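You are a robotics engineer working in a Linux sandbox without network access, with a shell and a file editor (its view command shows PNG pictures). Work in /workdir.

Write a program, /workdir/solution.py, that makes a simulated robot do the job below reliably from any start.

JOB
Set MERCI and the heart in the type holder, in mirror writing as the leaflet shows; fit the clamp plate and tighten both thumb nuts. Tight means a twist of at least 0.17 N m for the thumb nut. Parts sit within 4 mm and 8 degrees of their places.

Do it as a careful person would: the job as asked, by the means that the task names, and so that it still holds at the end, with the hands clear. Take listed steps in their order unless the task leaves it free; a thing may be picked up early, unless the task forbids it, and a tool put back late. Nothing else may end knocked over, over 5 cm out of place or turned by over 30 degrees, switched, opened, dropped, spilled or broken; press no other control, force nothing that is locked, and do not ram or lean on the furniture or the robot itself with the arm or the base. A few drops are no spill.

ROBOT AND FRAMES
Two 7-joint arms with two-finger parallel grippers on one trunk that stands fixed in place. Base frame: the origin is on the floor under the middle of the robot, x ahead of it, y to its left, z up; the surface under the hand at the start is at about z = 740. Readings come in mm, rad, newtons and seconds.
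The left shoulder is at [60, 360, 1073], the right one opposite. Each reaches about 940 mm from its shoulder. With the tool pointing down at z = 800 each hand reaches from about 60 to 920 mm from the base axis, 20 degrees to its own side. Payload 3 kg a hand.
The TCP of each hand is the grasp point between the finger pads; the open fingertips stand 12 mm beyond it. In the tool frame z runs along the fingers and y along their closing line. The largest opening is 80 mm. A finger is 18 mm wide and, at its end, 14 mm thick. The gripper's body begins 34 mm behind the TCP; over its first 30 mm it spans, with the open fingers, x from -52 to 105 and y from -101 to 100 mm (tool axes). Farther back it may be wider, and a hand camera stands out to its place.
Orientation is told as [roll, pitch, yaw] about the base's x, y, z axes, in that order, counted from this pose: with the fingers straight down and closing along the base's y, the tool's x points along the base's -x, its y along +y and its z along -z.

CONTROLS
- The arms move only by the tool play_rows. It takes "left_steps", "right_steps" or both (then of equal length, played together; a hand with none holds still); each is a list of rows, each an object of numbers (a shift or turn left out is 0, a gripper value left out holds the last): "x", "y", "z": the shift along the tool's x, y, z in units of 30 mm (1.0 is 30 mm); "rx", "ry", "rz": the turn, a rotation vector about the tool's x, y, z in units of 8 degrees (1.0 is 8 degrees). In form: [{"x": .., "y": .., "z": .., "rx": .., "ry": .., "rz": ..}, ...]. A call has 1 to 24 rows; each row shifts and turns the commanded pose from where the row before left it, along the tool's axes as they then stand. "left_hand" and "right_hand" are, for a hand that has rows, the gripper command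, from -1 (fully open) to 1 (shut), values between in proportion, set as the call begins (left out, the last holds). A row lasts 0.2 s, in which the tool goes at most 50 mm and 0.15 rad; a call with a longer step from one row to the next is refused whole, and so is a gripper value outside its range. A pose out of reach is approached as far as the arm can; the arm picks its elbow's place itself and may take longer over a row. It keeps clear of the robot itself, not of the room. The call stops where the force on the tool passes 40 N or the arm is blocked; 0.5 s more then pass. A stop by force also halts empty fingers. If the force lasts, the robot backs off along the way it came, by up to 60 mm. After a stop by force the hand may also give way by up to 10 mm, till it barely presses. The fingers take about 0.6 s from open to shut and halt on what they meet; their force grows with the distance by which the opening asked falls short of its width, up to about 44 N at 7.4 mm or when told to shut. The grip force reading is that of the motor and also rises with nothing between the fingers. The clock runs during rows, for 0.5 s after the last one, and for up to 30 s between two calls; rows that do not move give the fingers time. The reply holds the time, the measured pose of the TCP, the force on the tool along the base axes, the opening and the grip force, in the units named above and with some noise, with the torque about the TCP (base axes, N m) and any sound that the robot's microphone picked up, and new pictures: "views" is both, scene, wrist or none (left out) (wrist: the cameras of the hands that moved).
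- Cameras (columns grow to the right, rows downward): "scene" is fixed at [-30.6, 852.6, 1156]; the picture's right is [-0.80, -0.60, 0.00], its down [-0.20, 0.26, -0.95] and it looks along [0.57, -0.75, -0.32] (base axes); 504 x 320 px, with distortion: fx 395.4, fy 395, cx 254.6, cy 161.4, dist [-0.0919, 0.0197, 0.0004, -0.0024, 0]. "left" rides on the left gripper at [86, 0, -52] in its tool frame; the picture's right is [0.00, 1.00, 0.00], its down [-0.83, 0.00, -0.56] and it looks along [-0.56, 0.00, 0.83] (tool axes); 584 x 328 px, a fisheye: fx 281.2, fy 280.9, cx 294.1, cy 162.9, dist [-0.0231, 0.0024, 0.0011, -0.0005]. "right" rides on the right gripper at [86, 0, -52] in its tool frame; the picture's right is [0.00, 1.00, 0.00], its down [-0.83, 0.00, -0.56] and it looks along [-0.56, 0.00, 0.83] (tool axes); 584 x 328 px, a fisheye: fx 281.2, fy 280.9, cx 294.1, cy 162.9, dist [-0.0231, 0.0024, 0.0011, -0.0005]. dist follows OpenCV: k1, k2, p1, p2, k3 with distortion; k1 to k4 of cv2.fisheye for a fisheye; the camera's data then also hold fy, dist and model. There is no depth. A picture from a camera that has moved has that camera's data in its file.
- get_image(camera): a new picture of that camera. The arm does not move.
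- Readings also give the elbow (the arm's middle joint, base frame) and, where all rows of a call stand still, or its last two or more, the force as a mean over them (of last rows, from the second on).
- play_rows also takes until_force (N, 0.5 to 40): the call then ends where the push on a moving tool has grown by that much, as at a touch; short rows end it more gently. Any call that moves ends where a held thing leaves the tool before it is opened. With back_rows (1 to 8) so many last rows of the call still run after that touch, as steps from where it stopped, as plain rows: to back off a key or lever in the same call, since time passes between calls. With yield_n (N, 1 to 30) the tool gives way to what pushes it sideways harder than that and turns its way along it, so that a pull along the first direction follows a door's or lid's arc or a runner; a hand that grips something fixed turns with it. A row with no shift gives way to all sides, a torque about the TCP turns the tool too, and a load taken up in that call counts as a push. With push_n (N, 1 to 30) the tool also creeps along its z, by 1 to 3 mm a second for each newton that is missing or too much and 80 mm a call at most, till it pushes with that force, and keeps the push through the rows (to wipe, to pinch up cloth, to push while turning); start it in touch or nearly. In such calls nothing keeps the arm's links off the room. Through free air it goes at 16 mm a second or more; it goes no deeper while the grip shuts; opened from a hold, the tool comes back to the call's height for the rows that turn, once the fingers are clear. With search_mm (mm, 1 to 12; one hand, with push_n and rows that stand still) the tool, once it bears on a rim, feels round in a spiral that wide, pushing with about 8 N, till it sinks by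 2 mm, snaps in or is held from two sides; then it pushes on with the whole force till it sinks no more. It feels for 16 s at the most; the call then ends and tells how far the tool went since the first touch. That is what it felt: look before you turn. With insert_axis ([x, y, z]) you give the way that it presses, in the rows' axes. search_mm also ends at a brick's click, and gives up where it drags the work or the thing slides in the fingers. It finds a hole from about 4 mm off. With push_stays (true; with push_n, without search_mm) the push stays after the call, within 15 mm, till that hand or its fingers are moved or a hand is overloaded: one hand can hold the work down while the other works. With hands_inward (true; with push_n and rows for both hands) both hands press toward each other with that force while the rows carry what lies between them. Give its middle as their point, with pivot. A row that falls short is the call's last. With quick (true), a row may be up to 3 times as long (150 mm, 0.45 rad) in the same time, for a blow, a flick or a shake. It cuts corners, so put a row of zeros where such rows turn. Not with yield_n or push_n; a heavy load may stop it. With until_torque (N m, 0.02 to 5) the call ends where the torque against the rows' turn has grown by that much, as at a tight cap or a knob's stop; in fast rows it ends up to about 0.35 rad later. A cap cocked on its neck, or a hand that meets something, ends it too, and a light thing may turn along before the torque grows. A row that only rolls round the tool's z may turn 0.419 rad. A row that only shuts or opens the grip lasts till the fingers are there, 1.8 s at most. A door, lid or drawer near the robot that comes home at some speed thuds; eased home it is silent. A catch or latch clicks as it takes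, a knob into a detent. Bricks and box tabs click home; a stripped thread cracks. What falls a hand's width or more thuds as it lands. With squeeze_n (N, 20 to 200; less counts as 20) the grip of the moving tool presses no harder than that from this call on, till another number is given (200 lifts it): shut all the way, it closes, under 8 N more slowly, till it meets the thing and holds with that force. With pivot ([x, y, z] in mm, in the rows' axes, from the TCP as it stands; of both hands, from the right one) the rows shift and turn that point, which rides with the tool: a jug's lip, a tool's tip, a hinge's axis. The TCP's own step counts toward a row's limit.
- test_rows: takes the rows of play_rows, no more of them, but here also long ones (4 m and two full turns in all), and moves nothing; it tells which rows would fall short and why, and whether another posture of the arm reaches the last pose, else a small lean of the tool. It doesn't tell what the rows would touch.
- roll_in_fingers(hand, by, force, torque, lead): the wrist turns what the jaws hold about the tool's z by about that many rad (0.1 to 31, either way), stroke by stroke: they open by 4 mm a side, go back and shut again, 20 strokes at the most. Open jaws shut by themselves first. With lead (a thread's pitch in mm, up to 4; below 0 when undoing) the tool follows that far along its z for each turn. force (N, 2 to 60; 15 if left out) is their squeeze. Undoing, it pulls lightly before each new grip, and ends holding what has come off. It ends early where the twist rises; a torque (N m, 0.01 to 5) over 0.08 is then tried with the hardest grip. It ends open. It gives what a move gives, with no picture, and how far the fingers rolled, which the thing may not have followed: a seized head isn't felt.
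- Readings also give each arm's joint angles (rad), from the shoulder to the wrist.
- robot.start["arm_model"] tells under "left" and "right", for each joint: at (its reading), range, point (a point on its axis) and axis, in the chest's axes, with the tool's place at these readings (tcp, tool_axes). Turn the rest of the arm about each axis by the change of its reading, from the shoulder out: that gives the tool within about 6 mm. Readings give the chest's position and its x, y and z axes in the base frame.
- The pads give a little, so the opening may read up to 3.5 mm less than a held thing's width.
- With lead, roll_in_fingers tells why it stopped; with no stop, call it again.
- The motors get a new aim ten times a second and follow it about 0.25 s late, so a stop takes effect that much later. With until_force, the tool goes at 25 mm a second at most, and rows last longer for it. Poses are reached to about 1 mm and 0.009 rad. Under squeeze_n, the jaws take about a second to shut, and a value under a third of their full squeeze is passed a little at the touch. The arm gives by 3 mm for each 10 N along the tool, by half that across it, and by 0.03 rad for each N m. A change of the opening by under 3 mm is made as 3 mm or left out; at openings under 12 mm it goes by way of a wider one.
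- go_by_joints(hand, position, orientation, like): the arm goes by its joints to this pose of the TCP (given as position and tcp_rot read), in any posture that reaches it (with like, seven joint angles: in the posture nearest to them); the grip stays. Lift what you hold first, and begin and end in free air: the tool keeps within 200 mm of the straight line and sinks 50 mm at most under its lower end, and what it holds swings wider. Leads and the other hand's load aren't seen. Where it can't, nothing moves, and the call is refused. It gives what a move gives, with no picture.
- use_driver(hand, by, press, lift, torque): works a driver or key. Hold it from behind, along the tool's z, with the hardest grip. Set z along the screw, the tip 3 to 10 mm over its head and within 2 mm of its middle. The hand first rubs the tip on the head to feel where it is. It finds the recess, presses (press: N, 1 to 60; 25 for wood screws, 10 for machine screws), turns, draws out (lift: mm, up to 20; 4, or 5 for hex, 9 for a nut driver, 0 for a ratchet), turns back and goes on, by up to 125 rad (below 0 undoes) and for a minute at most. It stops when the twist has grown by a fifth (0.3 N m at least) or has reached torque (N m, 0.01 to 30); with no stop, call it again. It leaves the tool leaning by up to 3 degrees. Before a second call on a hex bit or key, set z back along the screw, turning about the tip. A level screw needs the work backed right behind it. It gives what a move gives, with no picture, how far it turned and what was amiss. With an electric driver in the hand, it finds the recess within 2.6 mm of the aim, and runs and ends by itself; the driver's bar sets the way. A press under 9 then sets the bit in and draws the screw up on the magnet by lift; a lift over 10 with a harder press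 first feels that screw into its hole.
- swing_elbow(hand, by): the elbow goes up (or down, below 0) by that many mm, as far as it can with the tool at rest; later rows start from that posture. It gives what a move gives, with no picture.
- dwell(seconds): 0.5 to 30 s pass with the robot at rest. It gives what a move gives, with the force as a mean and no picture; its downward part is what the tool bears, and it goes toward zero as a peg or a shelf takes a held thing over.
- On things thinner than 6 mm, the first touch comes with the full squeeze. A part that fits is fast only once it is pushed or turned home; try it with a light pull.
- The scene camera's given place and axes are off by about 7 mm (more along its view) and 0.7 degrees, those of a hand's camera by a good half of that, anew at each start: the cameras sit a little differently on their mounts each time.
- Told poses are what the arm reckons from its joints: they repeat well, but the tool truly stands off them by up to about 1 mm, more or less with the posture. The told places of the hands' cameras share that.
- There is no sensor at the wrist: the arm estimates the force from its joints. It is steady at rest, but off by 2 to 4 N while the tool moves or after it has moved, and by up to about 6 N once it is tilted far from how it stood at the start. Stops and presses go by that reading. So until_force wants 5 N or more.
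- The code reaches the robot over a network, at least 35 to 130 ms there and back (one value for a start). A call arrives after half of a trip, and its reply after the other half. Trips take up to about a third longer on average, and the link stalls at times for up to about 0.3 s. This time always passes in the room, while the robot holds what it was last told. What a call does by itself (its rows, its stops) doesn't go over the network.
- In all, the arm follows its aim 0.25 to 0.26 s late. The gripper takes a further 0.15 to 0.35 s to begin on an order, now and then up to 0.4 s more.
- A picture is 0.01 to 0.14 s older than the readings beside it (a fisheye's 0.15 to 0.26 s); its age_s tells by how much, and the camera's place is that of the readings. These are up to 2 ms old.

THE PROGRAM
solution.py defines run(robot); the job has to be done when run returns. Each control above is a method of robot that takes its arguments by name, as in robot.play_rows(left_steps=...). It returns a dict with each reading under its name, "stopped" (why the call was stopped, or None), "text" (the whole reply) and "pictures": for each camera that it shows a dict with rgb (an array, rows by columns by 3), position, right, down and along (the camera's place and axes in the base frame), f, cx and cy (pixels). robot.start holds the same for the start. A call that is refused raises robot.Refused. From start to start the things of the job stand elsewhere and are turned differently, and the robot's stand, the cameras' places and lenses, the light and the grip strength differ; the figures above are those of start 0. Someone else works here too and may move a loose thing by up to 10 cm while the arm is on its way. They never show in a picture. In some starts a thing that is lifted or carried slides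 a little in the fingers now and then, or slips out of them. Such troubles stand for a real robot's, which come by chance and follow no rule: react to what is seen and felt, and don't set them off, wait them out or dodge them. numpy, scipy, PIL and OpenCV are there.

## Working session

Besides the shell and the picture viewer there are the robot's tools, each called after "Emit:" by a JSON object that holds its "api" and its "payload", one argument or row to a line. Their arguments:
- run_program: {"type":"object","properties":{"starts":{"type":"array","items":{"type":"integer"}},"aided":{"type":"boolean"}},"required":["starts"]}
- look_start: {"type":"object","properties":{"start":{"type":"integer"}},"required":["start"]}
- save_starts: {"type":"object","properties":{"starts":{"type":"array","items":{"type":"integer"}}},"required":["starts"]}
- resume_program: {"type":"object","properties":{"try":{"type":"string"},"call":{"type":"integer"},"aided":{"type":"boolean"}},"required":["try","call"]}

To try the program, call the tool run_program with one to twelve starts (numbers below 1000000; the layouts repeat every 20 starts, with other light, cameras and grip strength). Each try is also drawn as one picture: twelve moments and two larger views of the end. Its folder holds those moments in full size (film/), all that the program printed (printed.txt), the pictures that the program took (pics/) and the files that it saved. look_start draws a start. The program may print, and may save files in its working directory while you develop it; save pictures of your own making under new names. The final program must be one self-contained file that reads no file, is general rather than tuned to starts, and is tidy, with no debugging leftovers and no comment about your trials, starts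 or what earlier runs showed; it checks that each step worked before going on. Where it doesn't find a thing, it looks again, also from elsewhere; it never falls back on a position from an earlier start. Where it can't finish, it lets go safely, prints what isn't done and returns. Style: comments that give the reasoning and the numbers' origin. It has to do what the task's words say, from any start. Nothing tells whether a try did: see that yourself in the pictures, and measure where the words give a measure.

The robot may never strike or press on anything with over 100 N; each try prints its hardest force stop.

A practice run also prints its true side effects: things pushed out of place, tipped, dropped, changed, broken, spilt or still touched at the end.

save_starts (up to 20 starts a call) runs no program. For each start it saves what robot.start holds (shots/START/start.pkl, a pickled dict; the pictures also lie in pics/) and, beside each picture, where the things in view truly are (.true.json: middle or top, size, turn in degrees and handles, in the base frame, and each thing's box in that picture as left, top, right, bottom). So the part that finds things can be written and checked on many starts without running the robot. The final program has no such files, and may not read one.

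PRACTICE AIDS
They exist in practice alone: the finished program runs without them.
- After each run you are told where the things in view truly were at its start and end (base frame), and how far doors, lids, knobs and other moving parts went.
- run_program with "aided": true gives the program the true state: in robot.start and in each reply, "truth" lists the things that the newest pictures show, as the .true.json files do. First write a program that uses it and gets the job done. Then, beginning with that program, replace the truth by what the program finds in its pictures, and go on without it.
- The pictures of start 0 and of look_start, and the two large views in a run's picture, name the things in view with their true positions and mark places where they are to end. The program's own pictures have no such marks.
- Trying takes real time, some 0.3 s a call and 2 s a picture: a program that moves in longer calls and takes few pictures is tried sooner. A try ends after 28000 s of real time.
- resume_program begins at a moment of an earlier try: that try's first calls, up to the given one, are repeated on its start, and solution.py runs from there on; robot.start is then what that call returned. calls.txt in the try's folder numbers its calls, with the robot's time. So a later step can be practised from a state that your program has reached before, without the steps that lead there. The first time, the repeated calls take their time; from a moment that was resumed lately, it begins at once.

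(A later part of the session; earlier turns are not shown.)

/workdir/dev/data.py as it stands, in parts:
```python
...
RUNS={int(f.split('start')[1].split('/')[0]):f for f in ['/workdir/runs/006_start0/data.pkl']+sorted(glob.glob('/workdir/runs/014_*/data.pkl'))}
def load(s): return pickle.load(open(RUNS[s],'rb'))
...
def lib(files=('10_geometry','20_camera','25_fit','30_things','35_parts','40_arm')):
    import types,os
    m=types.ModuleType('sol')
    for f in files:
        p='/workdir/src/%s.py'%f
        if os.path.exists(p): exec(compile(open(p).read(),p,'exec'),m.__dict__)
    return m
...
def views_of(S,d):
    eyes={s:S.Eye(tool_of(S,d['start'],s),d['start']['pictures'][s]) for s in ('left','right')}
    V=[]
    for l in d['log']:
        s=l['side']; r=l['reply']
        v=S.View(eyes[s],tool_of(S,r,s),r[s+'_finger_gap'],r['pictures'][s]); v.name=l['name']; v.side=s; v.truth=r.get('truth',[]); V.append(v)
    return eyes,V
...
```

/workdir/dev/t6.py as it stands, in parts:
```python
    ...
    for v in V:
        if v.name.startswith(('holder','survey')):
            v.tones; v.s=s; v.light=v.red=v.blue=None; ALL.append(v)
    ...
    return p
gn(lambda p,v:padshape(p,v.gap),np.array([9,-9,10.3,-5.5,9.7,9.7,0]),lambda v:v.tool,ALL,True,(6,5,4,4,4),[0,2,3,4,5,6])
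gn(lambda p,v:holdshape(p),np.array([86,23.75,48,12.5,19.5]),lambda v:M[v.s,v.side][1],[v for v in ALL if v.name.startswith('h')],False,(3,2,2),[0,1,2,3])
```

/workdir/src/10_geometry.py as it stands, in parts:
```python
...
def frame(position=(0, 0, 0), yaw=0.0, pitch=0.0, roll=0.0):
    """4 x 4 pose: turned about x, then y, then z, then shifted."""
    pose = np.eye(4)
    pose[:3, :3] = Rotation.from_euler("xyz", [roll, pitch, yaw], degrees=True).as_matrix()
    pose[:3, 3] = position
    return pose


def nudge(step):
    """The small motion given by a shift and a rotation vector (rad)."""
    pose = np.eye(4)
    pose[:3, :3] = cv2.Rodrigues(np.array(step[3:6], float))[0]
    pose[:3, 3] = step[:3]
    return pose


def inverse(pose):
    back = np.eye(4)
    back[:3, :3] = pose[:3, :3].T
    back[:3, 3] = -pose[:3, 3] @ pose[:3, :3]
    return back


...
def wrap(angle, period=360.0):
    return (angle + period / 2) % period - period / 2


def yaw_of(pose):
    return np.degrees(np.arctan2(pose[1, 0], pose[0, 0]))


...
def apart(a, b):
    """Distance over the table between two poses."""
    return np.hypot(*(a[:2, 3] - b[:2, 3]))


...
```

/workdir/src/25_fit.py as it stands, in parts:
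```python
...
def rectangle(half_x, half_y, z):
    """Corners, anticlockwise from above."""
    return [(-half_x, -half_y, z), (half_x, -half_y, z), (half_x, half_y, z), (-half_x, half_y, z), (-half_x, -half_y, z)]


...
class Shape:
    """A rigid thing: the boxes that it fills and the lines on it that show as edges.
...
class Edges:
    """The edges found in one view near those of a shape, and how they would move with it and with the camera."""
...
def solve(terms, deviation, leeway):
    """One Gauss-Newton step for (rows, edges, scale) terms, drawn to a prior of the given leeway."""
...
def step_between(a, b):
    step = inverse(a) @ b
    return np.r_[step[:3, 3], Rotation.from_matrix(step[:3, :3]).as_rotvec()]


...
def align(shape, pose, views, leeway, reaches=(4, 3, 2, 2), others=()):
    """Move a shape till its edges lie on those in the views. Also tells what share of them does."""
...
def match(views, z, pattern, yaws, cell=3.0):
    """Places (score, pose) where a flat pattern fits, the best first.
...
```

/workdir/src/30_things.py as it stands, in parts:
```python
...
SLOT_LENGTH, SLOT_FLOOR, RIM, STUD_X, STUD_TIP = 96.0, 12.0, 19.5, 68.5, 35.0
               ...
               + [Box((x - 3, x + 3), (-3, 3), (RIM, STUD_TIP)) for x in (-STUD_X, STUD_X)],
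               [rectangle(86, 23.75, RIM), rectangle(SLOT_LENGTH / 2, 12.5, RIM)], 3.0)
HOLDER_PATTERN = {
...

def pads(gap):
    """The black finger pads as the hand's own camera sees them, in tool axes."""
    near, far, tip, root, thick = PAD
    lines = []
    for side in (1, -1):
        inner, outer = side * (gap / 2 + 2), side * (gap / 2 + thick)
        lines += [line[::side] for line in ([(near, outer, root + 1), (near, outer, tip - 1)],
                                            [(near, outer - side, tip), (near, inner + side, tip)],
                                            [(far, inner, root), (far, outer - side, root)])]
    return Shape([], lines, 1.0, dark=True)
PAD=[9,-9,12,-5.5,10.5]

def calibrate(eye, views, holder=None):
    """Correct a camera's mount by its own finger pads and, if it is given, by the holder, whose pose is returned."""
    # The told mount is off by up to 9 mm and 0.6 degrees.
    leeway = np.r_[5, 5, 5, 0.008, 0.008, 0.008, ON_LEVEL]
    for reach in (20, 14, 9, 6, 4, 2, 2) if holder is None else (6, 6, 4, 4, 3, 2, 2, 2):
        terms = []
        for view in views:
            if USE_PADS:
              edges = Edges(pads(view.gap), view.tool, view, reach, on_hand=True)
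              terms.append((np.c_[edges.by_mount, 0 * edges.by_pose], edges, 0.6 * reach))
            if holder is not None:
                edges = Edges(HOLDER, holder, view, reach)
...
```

```bash
cd /workdir; python - <<'EOF'
import re
s=open('src/30_things.py').read()
a=s.index('def pads(gap)')
s=s[:a]+'''def pads(gap):
    """The edges of the black finger pads that the hand's own camera sees, in tool axes."""
    lines = []
    for side in (1, -1):
        for line in ([(10.4, 8.75, -5), (10.4, 8.55, 6.5)], [(10.4, 7.5, 7.4), (10.4, 2.5, 7.35)],
                     [(-9, 2.5, -6.35), (-9, 7.5, -6.35)]):
            lines.append([(x, side * (gap / 2 + y), z) for x, y, z in line][::side])
    return Shape([], lines, 1.0, dark=True)


def calibrate(eye, views):
    """Correct a camera's mount by the finger pads in its views, and tell what share of their edges fits.

    This ties the camera to the true fingers, which is what counts for gripping and fitting.
    """
    for reach in (20, 14, 9, 6, 4, 3, 2, 2):
        # The told mount is off by up to 9 mm and 0.6 degrees; the turn is freed once the pads are near.
        leeway = np.repeat([5, 0.004 if reach < 6 else 1e-5], 3)
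        found = [Edges(pads(view.gap), view.tool, view, reach, on_hand=True) for view in views]
        step = solve([(e.by_mount, e, 0.6 * reach) for e in found], step_between(eye.told, eye.mount), leeway)
        eye.mount = eye.mount @ nudge(step)
    return sum(e.agreeing for e in found) / sum(e.count for e in found)
'''
s=s.replace('rectangle(SLOT_LENGTH / 2, 12.5, RIM)','rectangle(48.1, 12.9, RIM)')
open('src/30_things.py','w').write(s)
EOF
cat > dev/t7.py <<'EOF'
import sys,time; sys.path.insert(0,'dev')
from data import *
S=lib(); M=pickle.load(open('dev/mounts.pkl','rb')); k=np.r_[1,1,1,57.3,57.3,57.3]; D=[]
for s in RUNS:
    d=load(s); eyes,V=views_of(S,d)
    for side,eye in eyes.items():
        vs=[v for v in V if v.side==side and v.name.startswith(('survey','start'))]
        a=S.calibrate(eye,vs); m1=eye.mount.copy()
        vs=[v for v in V if v.side==side and not v.name.startswith(('survey','start'))]
        eye.mount=eye.told.copy(); b=S.calibrate(eye,vs); m2=eye.mount.copy()
        med=np.median(np.abs(np.concatenate([S.Edges(S.pads(v.gap),v.tool,v,2,on_hand=True).offsets for v in vs])))
        eye.mount=m1
        E=S.step_between(np.eye(4),M[s,side][0]@S.inverse(m1))*k; D.append(E)
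        H=M[s,side][1]; out=[]
        for v in V:
            if v.side==side and v.name.startswith('holder'):
                h,ag=S.align(S.HOLDER,H,[v],S.ON_LEVEL); out.append((S.step_between(H,h)*k)[[0,1,5]])
        out=np.array(out)
        print(s,side,'%.2f %.2f med %.2f'%(a,b,med),'rep',S.step_between(np.eye(4),m2@S.inverse(m1))*k,'E',E,'holder sd',out.std(0),'max',np.abs(out).max(0))
print(np.mean(D,0),np.std(D,0))
EOF
python dev/t7.py
```

```text
0 left 0.99 0.96 med 0.11 rep [-0.   -0.    0.02 -0.03 -0.45 -0.05] E [-0.43 -0.43 -0.39 -0.03 -0.02 -0.68] holder sd [0.62 0.51 0.23] max [1.27 0.81 0.91]
0 right 1.00 0.93 med 0.10 rep [-0.03 -0.05  0.06 -0.03 -0.16 -0.11] E [-0.13  0.95 -0.44  0.07  0.63  0.18] holder sd [1.09 0.78 0.18] max [1.63 1.14 0.39]
11 left 0.78 0.92 med 0.17 rep [-1.04 -0.07  0.65 -0.08 -0.69 -0.27] E [-0.65 -0.19  0.3  -0.3   0.06 -0.08] holder sd [0.32 0.41 0.11] max [0.83 0.75 0.2 ]
11 right 0.83 0.97 med 0.25 rep [-0.62 -0.22  0.43 -0.11 -0.35 -0.23] E [ 0.2  -0.01  0.41 -0.23  0.18  0.02] holder sd [0.67 0.52 0.05] max [1.14 1.06 0.19]
14 left 0.84 0.96 med 0.24 rep [-0.85  0.11  0.57 -0.04 -0.84 -0.01] E [-0.09  0.18  0.41  0.02 -0.21  0.37] holder sd [0.47 0.34 0.08] max [0.89 0.45 0.45]
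14 right 0.81 0.95 med 0.38 rep [-0.71 -0.05  0.47 -0.07 -0.41 -0.09] E [ 0.22 -0.57  0.5  -0.36  0.09 -0.44] holder sd [0.41 0.47 0.15] max [0.6  0.8  0.55]
16 left 0.80 0.93 med 0.29 rep [-1.16  0.04  0.82 -0.03 -1.1   0.01] E [-0.72  0.37  0.56  0.06 -0.2  -0.17] holder sd [0.68 0.51 0.1 ] max [0.97 0.95 0.36]
16 right 0.86 0.98 med 0.30 rep [-0.51 -0.17  0.37 -0.11 -0.25 -0.2 ] E [ 0.5   0.14 -0.06 -0.11 -0.01 -0.66] holder sd [0.53 0.42 0.1 ] max [1.03 0.7  0.76]
18 left 0.81 0.92 med 0.20 rep [-1.16  0.16  0.73  0.13 -0.84 -0.05] E [-0.12 -0.03 -0.24  0.18  0.13 -0.11] holder sd [0.34 0.34 0.07] max [0.53 0.52 0.25]
18 right 0.76 0.98 med 0.34 rep [-0.21  0.32  0.15  0.15 -0.09  0.31] E [ 0.19 -0.09 -0.19 -0.23  0.37  0.48] holder sd [0.51 0.57 0.13] max [0.96 0.88 0.72]
2 left 0.88 0.95 med 0.18 rep [-0.91 -0.09  0.59 -0.07 -0.58 -0.07] E [-0.05 -0.47 -0.39 -0.41  0.21 -0.41] holder sd [0.42 0.41 0.12] max [0.66 0.74 0.41]
2 right 0.85 0.98 med 0.30 rep [-0.44 -0.22  0.27 -0.14 -0.21 -0.3 ] E [-0.06 -0.14  0.31 -0.3   0.44 -0.33] holder sd [0.9  0.6  0.08] max [1.66 1.13 0.32]
5 left 0.87 0.97 med 0.14 rep [-1.1   0.14  0.69 -0.01 -0.73 -0.  ] E [-0.9   0.15 -0.63  0.15  0.47  0.19] holder sd [0.41 0.35 0.06] max [0.86 0.48 0.21]
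5 right 0.87 0.97 med 0.34 rep [-0.59  0.25  0.39  0.16 -0.29  0.24] E [ 0.02  0.52  0.18  0.49 -0.47  0.3 ] holder sd [1.01 0.59 0.15] max [1.88 0.97 0.38]
6 left 0.86 0.96 med 0.17 rep [-0.87  0.32  0.5  -0.01 -0.53  0.05] E [-0.6   0.47 -0.37  0.3  -0.03  0.4 ] holder sd [0.6  0.6  0.13] max [0.96 0.97 0.48]
6 right 0.82 0.94 med 0.34 rep [-0.52  0.19  0.37  0.17 -0.3   0.22] E [ 0.41 -0.29  0.29 -0.04 -0.42  0.3 ] holder sd [0.41 0.36 0.06] max [0.64 0.84 0.39]
7 left 0.84 0.93 med 0.19 rep [-0.98  0.15  0.68 -0.02 -0.73  0.11] E [-0.48  0.26 -0.3   0.01  0.49  0.08] holder sd [0.59 0.31 0.08] max [1.43 0.45 0.22]
7 right 0.85 0.91 med 0.33 rep [-0.69 -0.07  0.44 -0.02 -0.16 -0.1 ] E [ 0.1  -0.04  0.13 -0.07 -0.01 -0.33] holder sd [0.31 0.13 0.15] max [0.58 0.21 0.48]
[-0.14  0.04  0.   -0.04  0.09 -0.05] [0.39 0.37 0.37 0.23 0.3  0.35]
```

```bash
cd /workdir; sed -i 's/leeway = np.repeat(\[5, 0.004 if reach < 6 else 1e-5\], 3)/leeway = np.r_[5, 5, 5, 1e-5, [0.004 if reach < 6 else 1e-5] * 2]/' src/30_things.py; python dev/t7.py | cut -c1-170 | tail -8; cat > dev/t8.py <<'EOF'
import sys,time; sys.path.insert(0,'dev')
from data import *
S=lib()
for s in (11,16):
    d=load(s); eyes,V=views_of(S,d)
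    for side,eye in eyes.items():
        vs=[v for v in V if v.side==side]
        S.calibrate(eye,vs[5:])
        for v in vs[:11]:
            e=S.Edges(S.pads(v.gap),v.tool,v,4,on_hand=True); o=e.offsets
            print(s,side,v.name,v.gap,np.array([np.median(x) for x in np.split(o,[12,17,22,34,39])]) if len(o)==44 else len(o))
EOF
python dev/t8.py
```

```text
2 right 0.85 0.98 med 0.32 rep [-0.42 -0.22  0.26 -0.15 -0.   -0.31] E [-0.07 -0.14  0.31 -0.3   0.37 -0.33] holder sd [0.8  0.54 0.08] max [1.44 0.97 0.32]
5 left 0.86 0.97 med 0.22 rep [-1.04  0.13  0.66  0.02 -0.    0.03] E [-0.89  0.15 -0.64  0.15  0.56  0.19] holder sd [0.48 0.25 0.06] max [1.02 0.4  0.21]
5 right 0.87 0.97 med 0.37 rep [-0.57  0.25  0.38  0.17 -0.    0.26] E [ 0.02  0.52  0.18  0.49 -0.58  0.3 ] holder sd [1.16 0.67 0.14] max [2.19 1.19 0.35]
6 left 0.86 0.96 med 0.22 rep [-0.82  0.31  0.47  0.01  0.    0.09] E [-0.6   0.47 -0.37  0.3   0.    0.4 ] holder sd [0.57 0.56 0.13] max [0.91 0.92 0.47]
6 right 0.82 0.94 med 0.39 rep [-0.51  0.2   0.37  0.17 -0.    0.24] E [ 0.41 -0.28  0.3  -0.04 -0.61  0.3 ] holder sd [0.83 0.56 0.09] max [1.1  1.1  0.43]
7 left 0.84 0.93 med 0.27 rep [-0.94  0.15  0.66  0.02  0.    0.1 ] E [-0.48  0.26 -0.3   0.01  0.43  0.08] holder sd [0.52 0.28 0.08] max [1.25 0.49 0.21]
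7 right 0.84 0.91 med 0.33 rep [-0.68 -0.07  0.43 -0.02  0.   -0.11] E [ 0.11 -0.04  0.13 -0.07  0.07 -0.33] holder sd [0.28 0.21 0.16] max [0.54 0.37 0.51]
[-0.15  0.04  0.01 -0.04  0.04 -0.05] [0.39 0.37 0.37 0.23 0.35 0.36]
11 left start 80.1 [-1.48 -0.11 -0.58 -1.86 -0.28 -0.44]
11 left survey0 80.1 [-1.59 -0.07 -0.5  -1.84 -0.08 -0.44]
11 left survey1 0.0 [-2.33 -0.14 -0.17 -2.23 -0.03 -0.42]
11 left survey2 0.0 [-2.27 -0.38 -0.33 -2.2  -0.25 -0.48]
11 left survey3 40.0 [-0.28 -0.38 -0.26 -0.44 -0.07 -0.42]
11 left holder0 80.1 [-1.59 -0.08 -0.45 -1.91 -0.45 -0.22]
11 left holder1 20.3 [ 0.17 -0.22 -0.28  0.32 -0.22 -0.41]
11 left holder2 50.2 [-0.7  -0.38  0.04 -0.79 -0.3  -0.48]
11 left holder3 80.1 [-1.59 -0.14 -0.56 -1.93 -0.17  3.42]
11 left holder4 35.1 [-0.14 -0.31 -0.26 -0.16 -0.31 -0.47]
11 left holder5 18.2 [ 0.33 -0.25 -0.7   0.42 -0.14 -0.49]
11 right start 80.1 [-1.12 -0.38  0.04 -0.67  0.01 -0.37]
11 right survey0 80.1 [-1.09 -0.3  -0.1  -0.89 -0.05 -0.37]
11 right survey1 0.0 [-1.96 -0.11 -0.22 -2.01 -0.42 -0.45]
11 right survey2 0.0 [-1.89 -0.1  -0.32 -1.9  -0.38 -0.46]
11 right survey3 40.0 [ 0.17 -0.09 -0.29  0.17 -0.04 -0.51]
11 right holder0 80.1 [-1.13 -0.35 -0.12 -0.85 -0.01  0.53]
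11 right holder1 20.0 [ 0.69 -0.23  0.06  0.51 -0.25 -0.09]
11 right holder2 49.9 [-0.24 -0.13 -0.19 -0.23 -0.25 -0.67]
11 right holder3 79.8 [-0.8  -0.28  0.09 -0.66 -0.07 -0.23]
11 right holder4 35.4 [ 0.36 -0.45 -0.1   0.29 -0.19 -0.42]
11 right holder5 18.5 [ 0.66 -0.06 -0.21  0.56 -0.31 -0.43]
16 left start 80.1 [-1.55 -0.72 -0.48 -1.71  0.01 -0.77]
16 left survey0 80.1 [-1.58 -0.64 -0.53 -1.7  -0.49 -0.83]
16 left survey1 0.0 [-2.23 -0.84 -0.87 -2.16 -0.79 -0.9 ]
16 left survey2 0.0 [-2.2  -0.86 -0.91 -2.1  -0.8  -0.94]
16 left survey3 40.0 [-0.31 -0.58 -0.64 -0.34 -0.55 -0.83]
16 left holder0 80.1 [-1.61 -0.64 -0.48 -1.71 -0.47 -0.57]
16 left holder1 19.8 [ 0.59 -0.58 -0.65  0.53 -0.67 -0.83]
16 left holder2 49.7 [-0.33 -0.66 -0.6  -0.42 -0.46 -0.74]
16 left holder3 79.9 [-1.43 -2.08 -0.34 -1.72 -0.57 -3.54]
16 left holder4 35.2 [ 0.07 -0.89 -1.11 -0.07 -0.56 -0.86]
16 left holder5 18.3 [ 0.32 -0.66 -0.61  0.48 -0.58 -0.88]
16 right start 80.1 [-0.88 -0.2  -0.32 -0.42 -0.11 -0.15]
16 right survey0 80.1 [-0.91 -0.21 -0.26 -0.72 -0.09 -0.1 ]
16 right survey1 0.0 [-1.56  0.02 -0.38 -2.19 -0.34 -0.18]
16 right survey2 0.0 [-1.51  0.06 -0.49 -2.13 -0.36 -0.2 ]
16 right survey3 40.0 [ 0.42 -0.11 -0.24  0.11  0.26 -0.29]
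16 right holder0 80.1 [-0.91 -0.17 -0.26 -0.51 -0.06 -0.15]
16 right holder1 20.2 [ 1.18 -0.26 -0.28  0.97 -0.03 -0.4 ]
16 right holder2 50.4 [-0.03 -0.13 -0.2   0.04 -0.33 -0.24]
16 right holder3 80.1 [-0.82 -0.2  -2.71 -0.33 -0.13 -0.08]
16 right holder4 35.4 [ 0.59 -0.16 -0.16  0.66 -0.38 -0.35]
16 right holder5 18.5 [ 1.11 -0.02 -0.37  0.77 -0.03 -0.28]
```

```bash
cd /workdir; sed -i "s/if v.name.startswith(('holder','survey')):/if v.name.startswith(('holder','survey')) and v.gap>5:/; s/np.array(\[9,-9,10.3,-5.5,9.7,9.7,0\])/np.array([8.8,-9,8.7,-6.3,9.4,9.4,0])/; s/(6,5,4,4,4)/(6,6,6,6,6,6,6,6)/; /^gn(lambda p,v:holdshape/d" dev/t6.py; python dev/t6.py
```

```text
[ 9.   -9.    8.48 -6.36  9.42  9.31 -0.09] 0.7804024666547775
[ 9.05 -9.    8.42 -6.38  9.42  9.27 -0.11] 0.7691591829061508
[ 9.06 -9.    8.4  -6.39  9.42  9.26 -0.12] 0.7705109864473343
[ 9.06 -9.    8.4  -6.39  9.42  9.26 -0.11] 0.7702917605638504
[ 9.06 -9.    8.39 -6.39  9.42  9.26 -0.11] 0.7687749564647675
[ 9.06 -9.    8.39 -6.39  9.42  9.26 -0.11] 0.7682719081640244
[ 9.06 -9.    8.39 -6.39  9.42  9.26 -0.12] 0.7678812593221664
[ 9.06 -9.    8.39 -6.39  9.42  9.26 -0.11] 0.769682839512825
```

```bash
cd /workdir; python - <<'EOF'
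s=open('src/30_things.py').read()
a=s.index('def pads(gap)')
s=s[:a]+'''def pads(gap):
    """The edges of the black finger pads that the hand's own camera sees, in tool axes."""
    lines = []
    for side in (1, -1):
        for line in ([(9, 9.4, -5), (9, 9.3, 7.5)], [(9, 8, 8.4), (9, 2.5, 8.3)], [(-9, 2.5, -6.4), (-9, 8, -6.4)]):
            lines.append([(x, side * (gap / 2 + y), z) for x, y, z in line][::side])
    return Shape([], lines, 1.0, dark=True)


def calibrate(eye, views):
    """Correct a camera's mount by the finger pads in its views, and tell what share of their edges fits.

    This ties the camera to the true fingers, which is what counts for gripping and fitting. It takes two
    different openings to tell the pads' distance from how much blur widens them.
    """
    for reach in (20, 14, 9, 6, 4, 3, 2, 2):
        # The told mount is off by up to 9 mm and 0.6 degrees. The turn is freed once the pads are near,
        # but not that about the closing line, which they don't show.
        leeway = np.r_[5, 5, 5, 1e-5, [0.004 if reach < 6 else 1e-5] * 2, 0.5]
        found = [Edges(pads(view.gap), view.tool, view, reach, on_hand=True) for view in views]
        terms = [(np.c_[e.by_mount, np.ones(e.count)], e, 0.6 * reach) for e in found]
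        eye.mount = eye.mount @ nudge(solve(terms, np.r_[step_between(eye.told, eye.mount), 0], leeway))
    return sum(e.agreeing for e in found) / sum(e.count for e in found)
'''
open('src/30_things.py','w').write(s)
EOF
sed -i "s/v.name.startswith(('survey','start'))\]/v.name.startswith(('survey','start')) and v.gap>5]/" dev/t7.py; python dev/t7.py | cut -c1-175
cat >> dev/data.py <<'EOF'
def ready(S,s):
    d=load(s); eyes,V=views_of(S,d)
    for side,eye in eyes.items(): S.calibrate(eye,[v for v in V if v.side==side and v.name.startswith(('survey','start')) and v.gap>5])
    return d,V
EOF
cat > dev/t9.py <<'EOF'
import sys,time; sys.path.insert(0,'dev')
from data import *
S=lib(); k=np.r_[1,1,1,57.3,57.3,57.3]; T=[]
for s in RUNS:
    d,V=ready(S,s); vs=[v for v in V if v.name.startswith('survey')]; t0=time.time()
    for name,shape,pat,z,yaws,off in (('type holder',S.HOLDER,S.HOLDER_PATTERN,756,range(0,360,5),(0,-50.7,0)),('clamp plate',S.PLATE,S.PLATE_PATTERN,759,range(0,180,5),(0,0,14)),('leaflet',S.LEAFLET,S.LEAFLET_PATTERN,740,np.arange(-130,-49,2.5),(0,-96.5,0))):
        P=S.match(vs,z,pat,yaws); t=d['truth'].get(name)
        print(s,name,[(round(float(sc),2),*p[:2,3].round().tolist(),round(S.yaw_of(p))) for sc,p in P[:5 if name=='leaflet' else 2]],end=' ')
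        for sc,p in P[:4 if name=='leaflet' else 1]:
            if sc<0.45: continue
            q,ag=S.align(shape,p@S.frame((0,0,off[2])),vs,S.ON_LEVEL)
            if t:
                G=S.frame((*t['centre'][:2],740),t['yaw'])@S.frame(off)
                if name!='leaflet' or S.apart(G,q)<200: print((S.inverse(G)@q)[:2,3],'%.1f'%S.wrap(S.yaw_of(q)-t['yaw'],180),end=' ')
            print('ag %.2f'%ag,end=' ')
        print()
    print('time',time.time()-t0)
EOF
python dev/t9.py
```

```text
0 left 0.99 0.96 med 0.30 rep [-0.02  0.04  0.03  0.03 -0.    0.04] E [ 0.05 -0.43 -0.6  -0.03 -0.21 -0.68] holder sd [0.68 0.53 0.26] max [1.49 0.79 0.96]
0 right 1.00 0.96 med 0.26 rep [ 0.   -0.06  0.03 -0.06 -0.   -0.14] E [ 0.39  0.96 -0.69  0.08  0.46  0.19] holder sd [1.03 0.76 0.18] max [1.49 1.11 0.4 ]
11 left 1.00 0.97 med 0.12 rep [-0.15  0.02  0.13  0.02  0.   -0.06] E [-0.37 -0.12  0.19 -0.24  0.13  0.07] holder sd [0.21 0.34 0.11] max [0.36 0.82 0.3 ]
11 right 0.98 0.98 med 0.11 rep [ 0.   -0.02  0.03  0.04 -0.    0.04] E [ 0.46  0.13  0.33 -0.08  0.15  0.29] holder sd [0.67 0.54 0.05] max [0.96 1.11 0.4 ]
14 left 1.00 0.99 med 0.14 rep [-0.03  0.02  0.02 -0.06 -0.   -0.09] E [ 0.37  0.04  0.22 -0.07 -0.34  0.2 ] holder sd [0.39 0.36 0.1 ] max [0.68 0.55 0.34]
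14 right 1.00 0.96 med 0.13 rep [-0.05  0.    0.07 -0.07  0.   -0.06] E [ 0.56 -0.39  0.37 -0.28  0.11 -0.27] holder sd [0.43 0.63 0.15] max [0.86 0.97 0.4 ]
16 left 0.99 0.98 med 0.34 rep [-0.42  0.01  0.33 -0.04 -0.   -0.05] E [-0.21  0.32  0.35  0.02 -0.46 -0.23] holder sd [0.87 0.58 0.12] max [1.45 1.1  0.42]
16 right 0.99 0.99 med 0.10 rep [ 0.01 -0.01 -0.01 -0.05 -0.   -0.05] E [ 0.86  0.39 -0.2   0.07 -0.08 -0.34] holder sd [0.34 0.38 0.1 ] max [0.61 0.66 0.53]
18 left 0.97 0.96 med 0.13 rep [-0.22  0.06  0.12  0.13  0.   -0.04] E [-0.02 -0.03 -0.25  0.12  0.14 -0.19] holder sd [0.24 0.35 0.06] max [0.41 0.61 0.3 ]
18 right 0.99 0.11 med 1.75 rep [-9.66 -2.51  6.19  0.66 -0.   -0.59] E [ 0.13 -0.5  -0.09 -0.38  0.38  0.19] holder sd [0.55 0.59 0.14] max [1.13 1.06 0.48]
2 left 0.98 0.98 med 0.11 rep [ 0.13 -0.02 -0.06 -0.06 -0.   -0.07] E [ 0.1  -0.38 -0.39 -0.34  0.2  -0.28] holder sd [0.41 0.38 0.12] max [0.7  0.69 0.3 ]
2 right 1.00 0.99 med 0.13 rep [ 0.04 -0.03  0.   -0.03 -0.   -0.07] E [ 0.31  0.06  0.15 -0.14  0.37  0.01] holder sd [0.86 0.6  0.04] max [1.44 1.18 0.13]
5 left 1.00 0.99 med 0.12 rep [-0.13  0.04  0.08 -0.02  0.   -0.1 ] E [-0.75  0.16 -0.64  0.1   0.56  0.11] holder sd [0.5  0.14 0.06] max [1.07 0.23 0.16]
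5 right 1.00 0.97 med 0.13 rep [-0.12  0.08  0.1   0.09 -0.    0.1 ] E [ 0.43  0.4   0.02  0.33 -0.58  0.03] holder sd [0.9  0.44 0.13] max [1.75 0.83 0.25]
6 left 1.00 0.98 med 0.10 rep [ 0.06  0.08 -0.04  0.01  0.    0.04] E [-0.44  0.33 -0.4   0.14  0.    0.09] holder sd [0.38 0.47 0.09] max [0.57 0.9  0.19]
6 right 1.00 0.94 med 0.20 rep [-0.08  0.04  0.11  0.06 -0.    0.03] E [ 0.9  -0.47  0.13 -0.2  -0.61  0.02] holder sd [0.59 0.27 0.07] max [1.09 0.53 0.2 ]
7 left 1.00 0.97 med 0.11 rep [-0.09  0.06  0.11 -0.05 -0.    0.02] E [-0.23  0.27 -0.37 -0.01  0.43  0.02] holder sd [0.61 0.34 0.08] max [1.46 0.48 0.16]
7 right 1.00 0.92 med 0.18 rep [-0.12  0.01  0.12  0.01  0.   -0.01] E [ 0.18  0.03  0.18 -0.02  0.07 -0.21] holder sd [0.21 0.24 0.16] max [0.38 0.44 0.41]
[ 0.15  0.04 -0.09 -0.05  0.04 -0.05] [0.43 0.37 0.35 0.18 0.35 0.24]
0 type holder [(0.75, 427.0, 99.0, 175), (0.47, 442.0, -870.0, 0)] [1.92 0.75] -0.3 ag 0.67 
0 clamp plate [(0.38, 400.0, -192.0, 90), (0.32, 178.0, -399.0, 90)] 
0 leaflet [(0.94, 619.0, 27.0, -85), (0.84, 610.0, -774.0, -90), (0.68, 646.0, 870.0, -90), (0.59, 193.0, -276.0, -90), (0.58, 190.0, 270.0, -90)] [ 0.06 -0.44] -0.2 ag 0.51 ag 0.90 ag 0.87 ag 0.41 
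time 6.171606779098511
11 type holder [(0.65, 571.0, 36.0, 15), (0.45, 493.0, -627.0, 180)] [ 0.51 -0.24] -0.1 ag 0.92 
11 clamp plate [(0.86, 592.0, -165.0, 95), (0.41, 169.0, 384.0, 90)] [0.88 0.13] -0.0 ag 0.93 
11 leaflet [(0.96, 712.0, 78.0, -85), (0.9, 661.0, -729.0, -90), (0.64, 184.0, 255.0, -90), (0.6, 187.0, -249.0, -90), (0.6, 187.0, -60.0, -90)] [0.98 6.09] -0.0 ag 0.80 ag 0.89 ag 0.47 ag 0.47 
time 5.776277303695679
14 type holder [(0.86, 550.0, -90.0, -95), (0.59, 742.0, -108.0, 85)] [0.37 0.66] 0.2 ag 0.93 
14 clamp plate [(0.89, 562.0, -330.0, 85), (0.42, 169.0, 387.0, 90)] [0.78 0.02] 0.5 ag 0.93 
14 leaflet [(0.95, 742.0, 15.0, -92), (0.9, 748.0, 768.0, -90), (0.67, 712.0, -870.0, -90), (0.61, 187.0, 255.0, -90), (0.6, 187.0, -255.0, -90)] [0.84 5.16] 0.2 ag 0.90 ag 0.94 ag 0.88 ag 0.48 
time 6.156801223754883
16 type holder [(0.75, 505.0, -66.0, -10), (0.46, 535.0, -915.0, -5)] [-0.13 -1.3 ] -0.1 ag 0.87 
16 clamp plate [(0.76, 541.0, -246.0, 70), (0.39, 166.0, 381.0, 90)] [ 1.37 -1.01] 0.1 ag 0.75 
16 leaflet [(0.95, 751.0, 66.0, -88), (0.8, 745.0, 816.0, -90), (0.75, 709.0, -819.0, -90), (0.63, 184.0, -255.0, -90), (0.62, 184.0, 255.0, -90)] [1.41 1.33] -0.3 ag 0.74 ag 0.87 ag 0.86 ag 0.44 
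time 6.235791206359863
18 type holder [(0.7, 496.0, 3.0, -85), (0.44, 502.0, -870.0, 5)] [-0.68  0.96] -0.3 ag 0.94 
18 clamp plate [(0.59, 451.0, -201.0, 110), (0.39, 166.0, 387.0, 90)] [0.9  0.74] -0.5 ag 0.88 
18 leaflet [(0.97, 709.0, 45.0, -92), (0.86, 661.0, -765.0, -90), (0.67, 700.0, 870.0, -90), (0.6, 187.0, -258.0, -90), (0.58, 184.0, 261.0, -90)] [-0.65  5.36] -0.2 ag 0.91 ag 0.88 ag 0.88 ag 0.44 
time 5.535411834716797
2 type holder [(0.75, 583.0, -96.0, -175), (0.45, 655.0, 840.0, -175)] [-0.31  1.59] -0.2 ag 0.89 
2 clamp plate [(0.83, 598.0, -411.0, 105), (0.36, 169.0, -387.0, 90)] [1.87 0.29] 0.2 ag 0.95 
2 leaflet [(0.97, 796.0, -90.0, -100), (0.96, 802.0, 675.0, -90), (0.6, 187.0, -255.0, -90), (0.58, 187.0, 255.0, -90), (0.54, 187.0, 72.0, -90)] [2.65 8.13] -0.0 ag 0.82 ag 0.92 ag 0.47 ag 0.58 
time 5.838749647140503
5 type holder [(0.62, 631.0, -189.0, 0), (0.43, 595.0, 852.0, -90)] [-3.23  1.45] -0.5 ag 0.91 
5 clamp plate [(0.86, 700.0, -384.0, 75), (0.38, 166.0, -387.0, 90)] [-0.76 -7.02] 0.2 ag 0.78 
5 leaflet [(0.94, 802.0, 678.0, -90), (0.93, 784.0, -123.0, -90), (0.62, 184.0, -219.0, -90), (0.62, 184.0, 0.0, -90), (0.58, 184.0, 255.0, -90)] ag 0.81 [-1.73  1.58] 0.0 ag 0.89 ag 0.48 ag 0.48 
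time 5.2909369468688965
6 type holder [(0.7, 364.0, -78.0, -110), (0.41, 448.0, -822.0, 175)] [-0.63 -1.68] 0.6 ag 0.92 
6 clamp plate [(0.79, 508.0, -372.0, 115), (0.4, 163.0, 390.0, 90)] [-2.22 -2.02] -0.0 ag 0.89 
6 leaflet [(0.97, 643.0, -159.0, -82), (0.95, 646.0, 726.0, -90), (0.64, 184.0, -222.0, -90), (0.61, 181.0, 258.0, -90), (0.61, 181.0, 39.0, -90)] [-0.78  0.83] 0.6 ag 0.91 ag 0.91 ag 0.51 ag 0.45 
time 4.709072589874268
7 type holder [(0.74, 265.0, -78.0, -85), (0.47, 391.0, -960.0, 0)] [-0.4   1.21] 0.3 ag 0.93 
7 clamp plate [(0.58, 373.0, -306.0, 110), (0.37, 169.0, -387.0, 90)] [-0.   -0.34] -0.1 ag 0.86 
7 leaflet [(0.97, 592.0, -105.0, -95), (0.89, 598.0, 771.0, -90), (0.68, 559.0, -870.0, -90), (0.55, 184.0, 255.0, -90), (0.5, 181.0, -267.0, -90)] [0.04 3.64] -0.2 ag 0.89 ag 0.89 ag 0.88 ag 0.53 
time 5.173188209533691
```

```bash
cd /workdir; ls -la . src dev runs | head -100; cat src/10_geometry.py
```

```text
.:
total 52
drwxr-xr-x  8 agent agent  4096 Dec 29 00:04 .
drwxr-xr-x 22 root  root   4096 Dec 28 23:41 ..
drwxr-xr-x  2 agent agent  4096 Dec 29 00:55 dev
drwxr-xr-x  2 agent agent  4096 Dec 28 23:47 pics
drwxr-xr-x 23 agent agent  4096 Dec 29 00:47 runs
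drwxr-xr-x 22 agent agent  4096 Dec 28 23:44 shots
-rw-r--r--  1 agent agent 19368 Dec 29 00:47 solution.py
drwxr-xr-x  2 agent agent  4096 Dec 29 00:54 src
drwxr-xr-x  3 agent agent  4096 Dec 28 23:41 start0

dev:
total 108
drwxr-xr-x 2 agent agent 4096 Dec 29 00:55 .
drwxr-xr-x 8 agent agent 4096 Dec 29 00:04 ..
-rw-r--r-- 1 agent agent 2210 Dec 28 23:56 ba.py
-rw-r--r-- 1 agent agent 2214 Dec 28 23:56 ba2.py
-rw-r--r-- 1 agent agent 2484 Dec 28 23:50 base.py
-rw-r--r-- 1 agent agent 2603 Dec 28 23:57 cam.py
-rw-r--r-- 1 agent agent 2453 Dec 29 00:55 data.py
-rw-r--r-- 1 agent agent  176 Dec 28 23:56 e1_left.npy
-rw-r--r-- 1 agent agent  176 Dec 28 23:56 e1_right.npy
-rw-r--r-- 1 agent agent 1111 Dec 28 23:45 ex1.py
-rw-r--r-- 1 agent agent 2276 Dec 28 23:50 ex2.py
-rw-r--r-- 1 agent agent 2192 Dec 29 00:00 ex3.py
-rw-r--r-- 1 agent agent  643 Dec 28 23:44 layouts.py
-rw-r--r-- 1 agent agent  594 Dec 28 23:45 mont.py
-rw-r--r-- 1 agent agent 6037 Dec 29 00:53 mounts.pkl
-rw-r--r-- 1 agent agent  802 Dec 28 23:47 pm.py
-rw-r--r-- 1 agent agent  515 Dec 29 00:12 show.py
-rw-r--r-- 1 agent agent  391 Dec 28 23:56 t1.py
-rw-r--r-- 1 agent agent 1896 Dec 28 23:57 t2.py
-rw-r--r-- 1 agent agent 1274 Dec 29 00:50 t3.py
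-rw-r--r-- 1 agent agent  518 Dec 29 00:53 t4.py
-rw-r--r-- 1 agent agent 1725 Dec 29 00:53 t5.py
-rw-r--r-- 1 agent agent 1809 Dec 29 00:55 t6.py
-rw-r--r-- 1 agent agent 1205 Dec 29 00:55 t7.py
-rw-r--r-- 1 agent agent  459 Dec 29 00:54 t8.py
-rw-r--r-- 1 agent agent 1135 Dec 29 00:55 t9.py

runs:
total 92
drwxr-xr-x 23 agent agent 4096 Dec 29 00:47 .
drwxr-xr-x  8 agent agent 4096 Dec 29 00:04 ..
drwxr-xr-x  3 agent agent 4096 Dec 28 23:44 002_start1
drwxr-xr-x  4 agent agent 4096 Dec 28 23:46 003_start1
drwxr-xr-x  4 agent agent 4096 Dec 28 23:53 004_start1
drwxr-xr-x  4 agent agent 4096 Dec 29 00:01 005_start1
drwxr-xr-x  4 agent agent 4096 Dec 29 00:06 006_start0
drwxr-xr-x  4 agent agent 4096 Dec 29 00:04 006_start5
drwxr-xr-x  4 agent agent 4096 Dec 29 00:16 007_start4
drwxr-xr-x  4 agent agent 4096 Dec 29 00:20 008_start4
drwxr-xr-x  4 agent agent 4096 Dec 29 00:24 009_start4
drwxr-xr-x  4 agent agent 4096 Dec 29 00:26 010_start4
drwxr-xr-x  4 agent agent 4096 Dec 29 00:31 011_start4
drwxr-xr-x  4 agent agent 4096 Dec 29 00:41 012_start4
drwxr-xr-x  4 agent agent 4096 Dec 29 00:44 013_start4
drwxr-xr-x  4 agent agent 4096 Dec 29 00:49 014_start11
drwxr-xr-x  4 agent agent 4096 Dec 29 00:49 014_start14
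drwxr-xr-x  4 agent agent 4096 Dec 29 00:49 014_start16
drwxr-xr-x  4 agent agent 4096 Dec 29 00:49 014_start18
drwxr-xr-x  4 agent agent 4096 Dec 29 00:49 014_start2
drwxr-xr-x  4 agent agent 4096 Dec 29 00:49 014_start5
drwxr-xr-x  4 agent agent 4096 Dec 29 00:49 014_start6
drwxr-xr-x  4 agent agent 4096 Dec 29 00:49 014_start7

src:
total 68
drwxr-xr-x 2 agent agent  4096 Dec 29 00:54 .
drwxr-xr-x 8 agent agent  4096 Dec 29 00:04 ..
-rw-r--r-- 1 agent agent  3876 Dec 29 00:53 10_geometry.py
-rw-r--r-- 1 agent agent  5550 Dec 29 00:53 20_camera.py
-rw-r--r-- 1 agent agent  7233 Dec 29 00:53 25_fit.py
-rw-r--r-- 1 agent agent  3164 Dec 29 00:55 30_things.py
-rw-r--r-- 1 agent agent 11770 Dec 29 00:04 40_arm.py
-rw-r--r-- 1 agent agent  3453 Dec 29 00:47 collect.py
-rw-r--r-- 1 agent agent  2088 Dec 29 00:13 ex1.py
-rw-r--r-- 1 agent agent  1947 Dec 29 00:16 ex2.py
-rw-r--r-- 1 agent agent   808 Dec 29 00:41 ex3.py
-rw-r--r-- 1 agent agent  1481 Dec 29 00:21 ex_common.py
-rw-r--r-- 1 agent agent   307 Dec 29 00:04 tmp_view.py
import itertools
from functools import cached_property

import cv2
import numpy as np
from scipy.spatial.transform import Rotation

# Lengths are in mm and angles in degrees, unless a name or a comment says otherwise.
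TABLE = 740.0
UP = np.array([0.0, 0.0, 1.0])


class Trouble(Exception):
    """A step did not work out; the caller may look again and retry."""


# ----------------------------------------------------------------------------- frames and boxes

def frame(position=(0, 0, 0), yaw=0.0, pitch=0.0, roll=0.0):
    """4 x 4 pose: turned about x, then y, then z, then shifted."""
    pose = np.eye(4)
    pose[:3, :3] = Rotation.from_euler("xyz", [roll, pitch, yaw], degrees=True).as_matrix()
    pose[:3, 3] = position
    return pose


def nudge(step):
    """The small motion given by a shift and a rotation vector (rad)."""
    pose = np.eye(4)
    pose[:3, :3] = cv2.Rodrigues(np.array(step[3:6], float))[0]
    pose[:3, 3] = step[:3]
    return pose


def inverse(pose):
    back = np.eye(4)
    back[:3, :3] = pose[:3, :3].T
    back[:3, 3] = -pose[:3, 3] @ pose[:3, :3]
    return back


def apply(pose, points):
    return np.asarray(points, float) @ pose[:3, :3].T + pose[:3, 3]


def unit(v):
    return v / (np.linalg.norm(v, axis=-1, keepdims=True) + 1e-12)


def wrap(angle, period=360.0):
    return (angle + period / 2) % period - period / 2


def yaw_of(pose):
    return np.degrees(np.arctan2(pose[1, 0], pose[0, 0]))


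def tilt_of(pose):
    return np.degrees(np.arccos(np.clip(pose[2, 2], -1, 1)))


def turn_between(a, b):
    return np.degrees(np.arccos(np.clip((np.sum(a[:3, :3] * b[:3, :3]) - 1) / 2, -1, 1)))


def apart(a, b):
    """Distance over the table between two poses."""
    return np.hypot(*(a[:2, 3] - b[:2, 3]))


FINGERS_DOWN = np.diag([-1.0, 1.0, -1.0, 1.0])


def tool_frame(way):
    """Pose of a waypoint (x, y, z, yaw, pitch, roll). A positive pitch lifts the camera's side."""
    return frame(way[:3], *way[3:]) @ FINGERS_DOWN


def waypoint(pose, near_yaw=0.0):
    """The reverse of tool_frame. The yaw counts on past half a turn, as the wrist joint does."""
    roll, pitch, yaw = Rotation.from_matrix((pose @ FINGERS_DOWN)[:3, :3]).as_euler("xyz", degrees=True)
    return np.r_[pose[:3, 3], near_yaw + wrap(yaw - near_yaw), pitch, roll]


class Box:
    """A box given by its extents along the axes of a pose."""

    def __init__(self, x, y, z, pose=None):
        self.low, self.high = np.array([x, y, z], float).T
        self.pose = np.eye(4) if pose is None else pose
        self.half = (self.high - self.low) / 2
        self.centre = apply(self.pose, (self.high + self.low) / 2)

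    def at(self, pose, grown=0.0):
        return Box(*np.c_[self.low - grown, self.high + grown], pose @ self.pose)

    def corners(self):
        return apply(self.pose, list(itertools.product(*np.c_[self.low, self.high])))

    def surface(self, spacing):
        ticks = [np.linspace(a, b, int(np.ceil((b - a) / spacing)) + 1) for a, b in zip(self.low, self.high)]
        points = np.stack(np.meshgrid(*ticks), -1).reshape(-1, 3)
        return apply(self.pose, points[((points == self.low) | (points == self.high)).any(1)])

    def distance(self, points):
        """Signed distance of points from the box, negative inside."""
        out = np.abs((points - self.centre) @ self.pose[:3, :3]) - self.half
        return np.linalg.norm(np.maximum(out, 0), axis=-1) + np.minimum(out.max(-1), 0)

    def hides(self, eye, points):
        """Whether the box stands between the eye and each point."""
        start = (eye - self.centre) @ self.pose[:3, :3]
        along = (points - eye) @ self.pose[:3, :3] + 1e-9
        a, b = (-self.half - start) / along, (self.half - start) / along
        enter, leave = np.minimum(a, b).max(-1), np.maximum(a, b).min(-1)
        return (enter < leave) & (leave > 0) & (enter < 1)
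```

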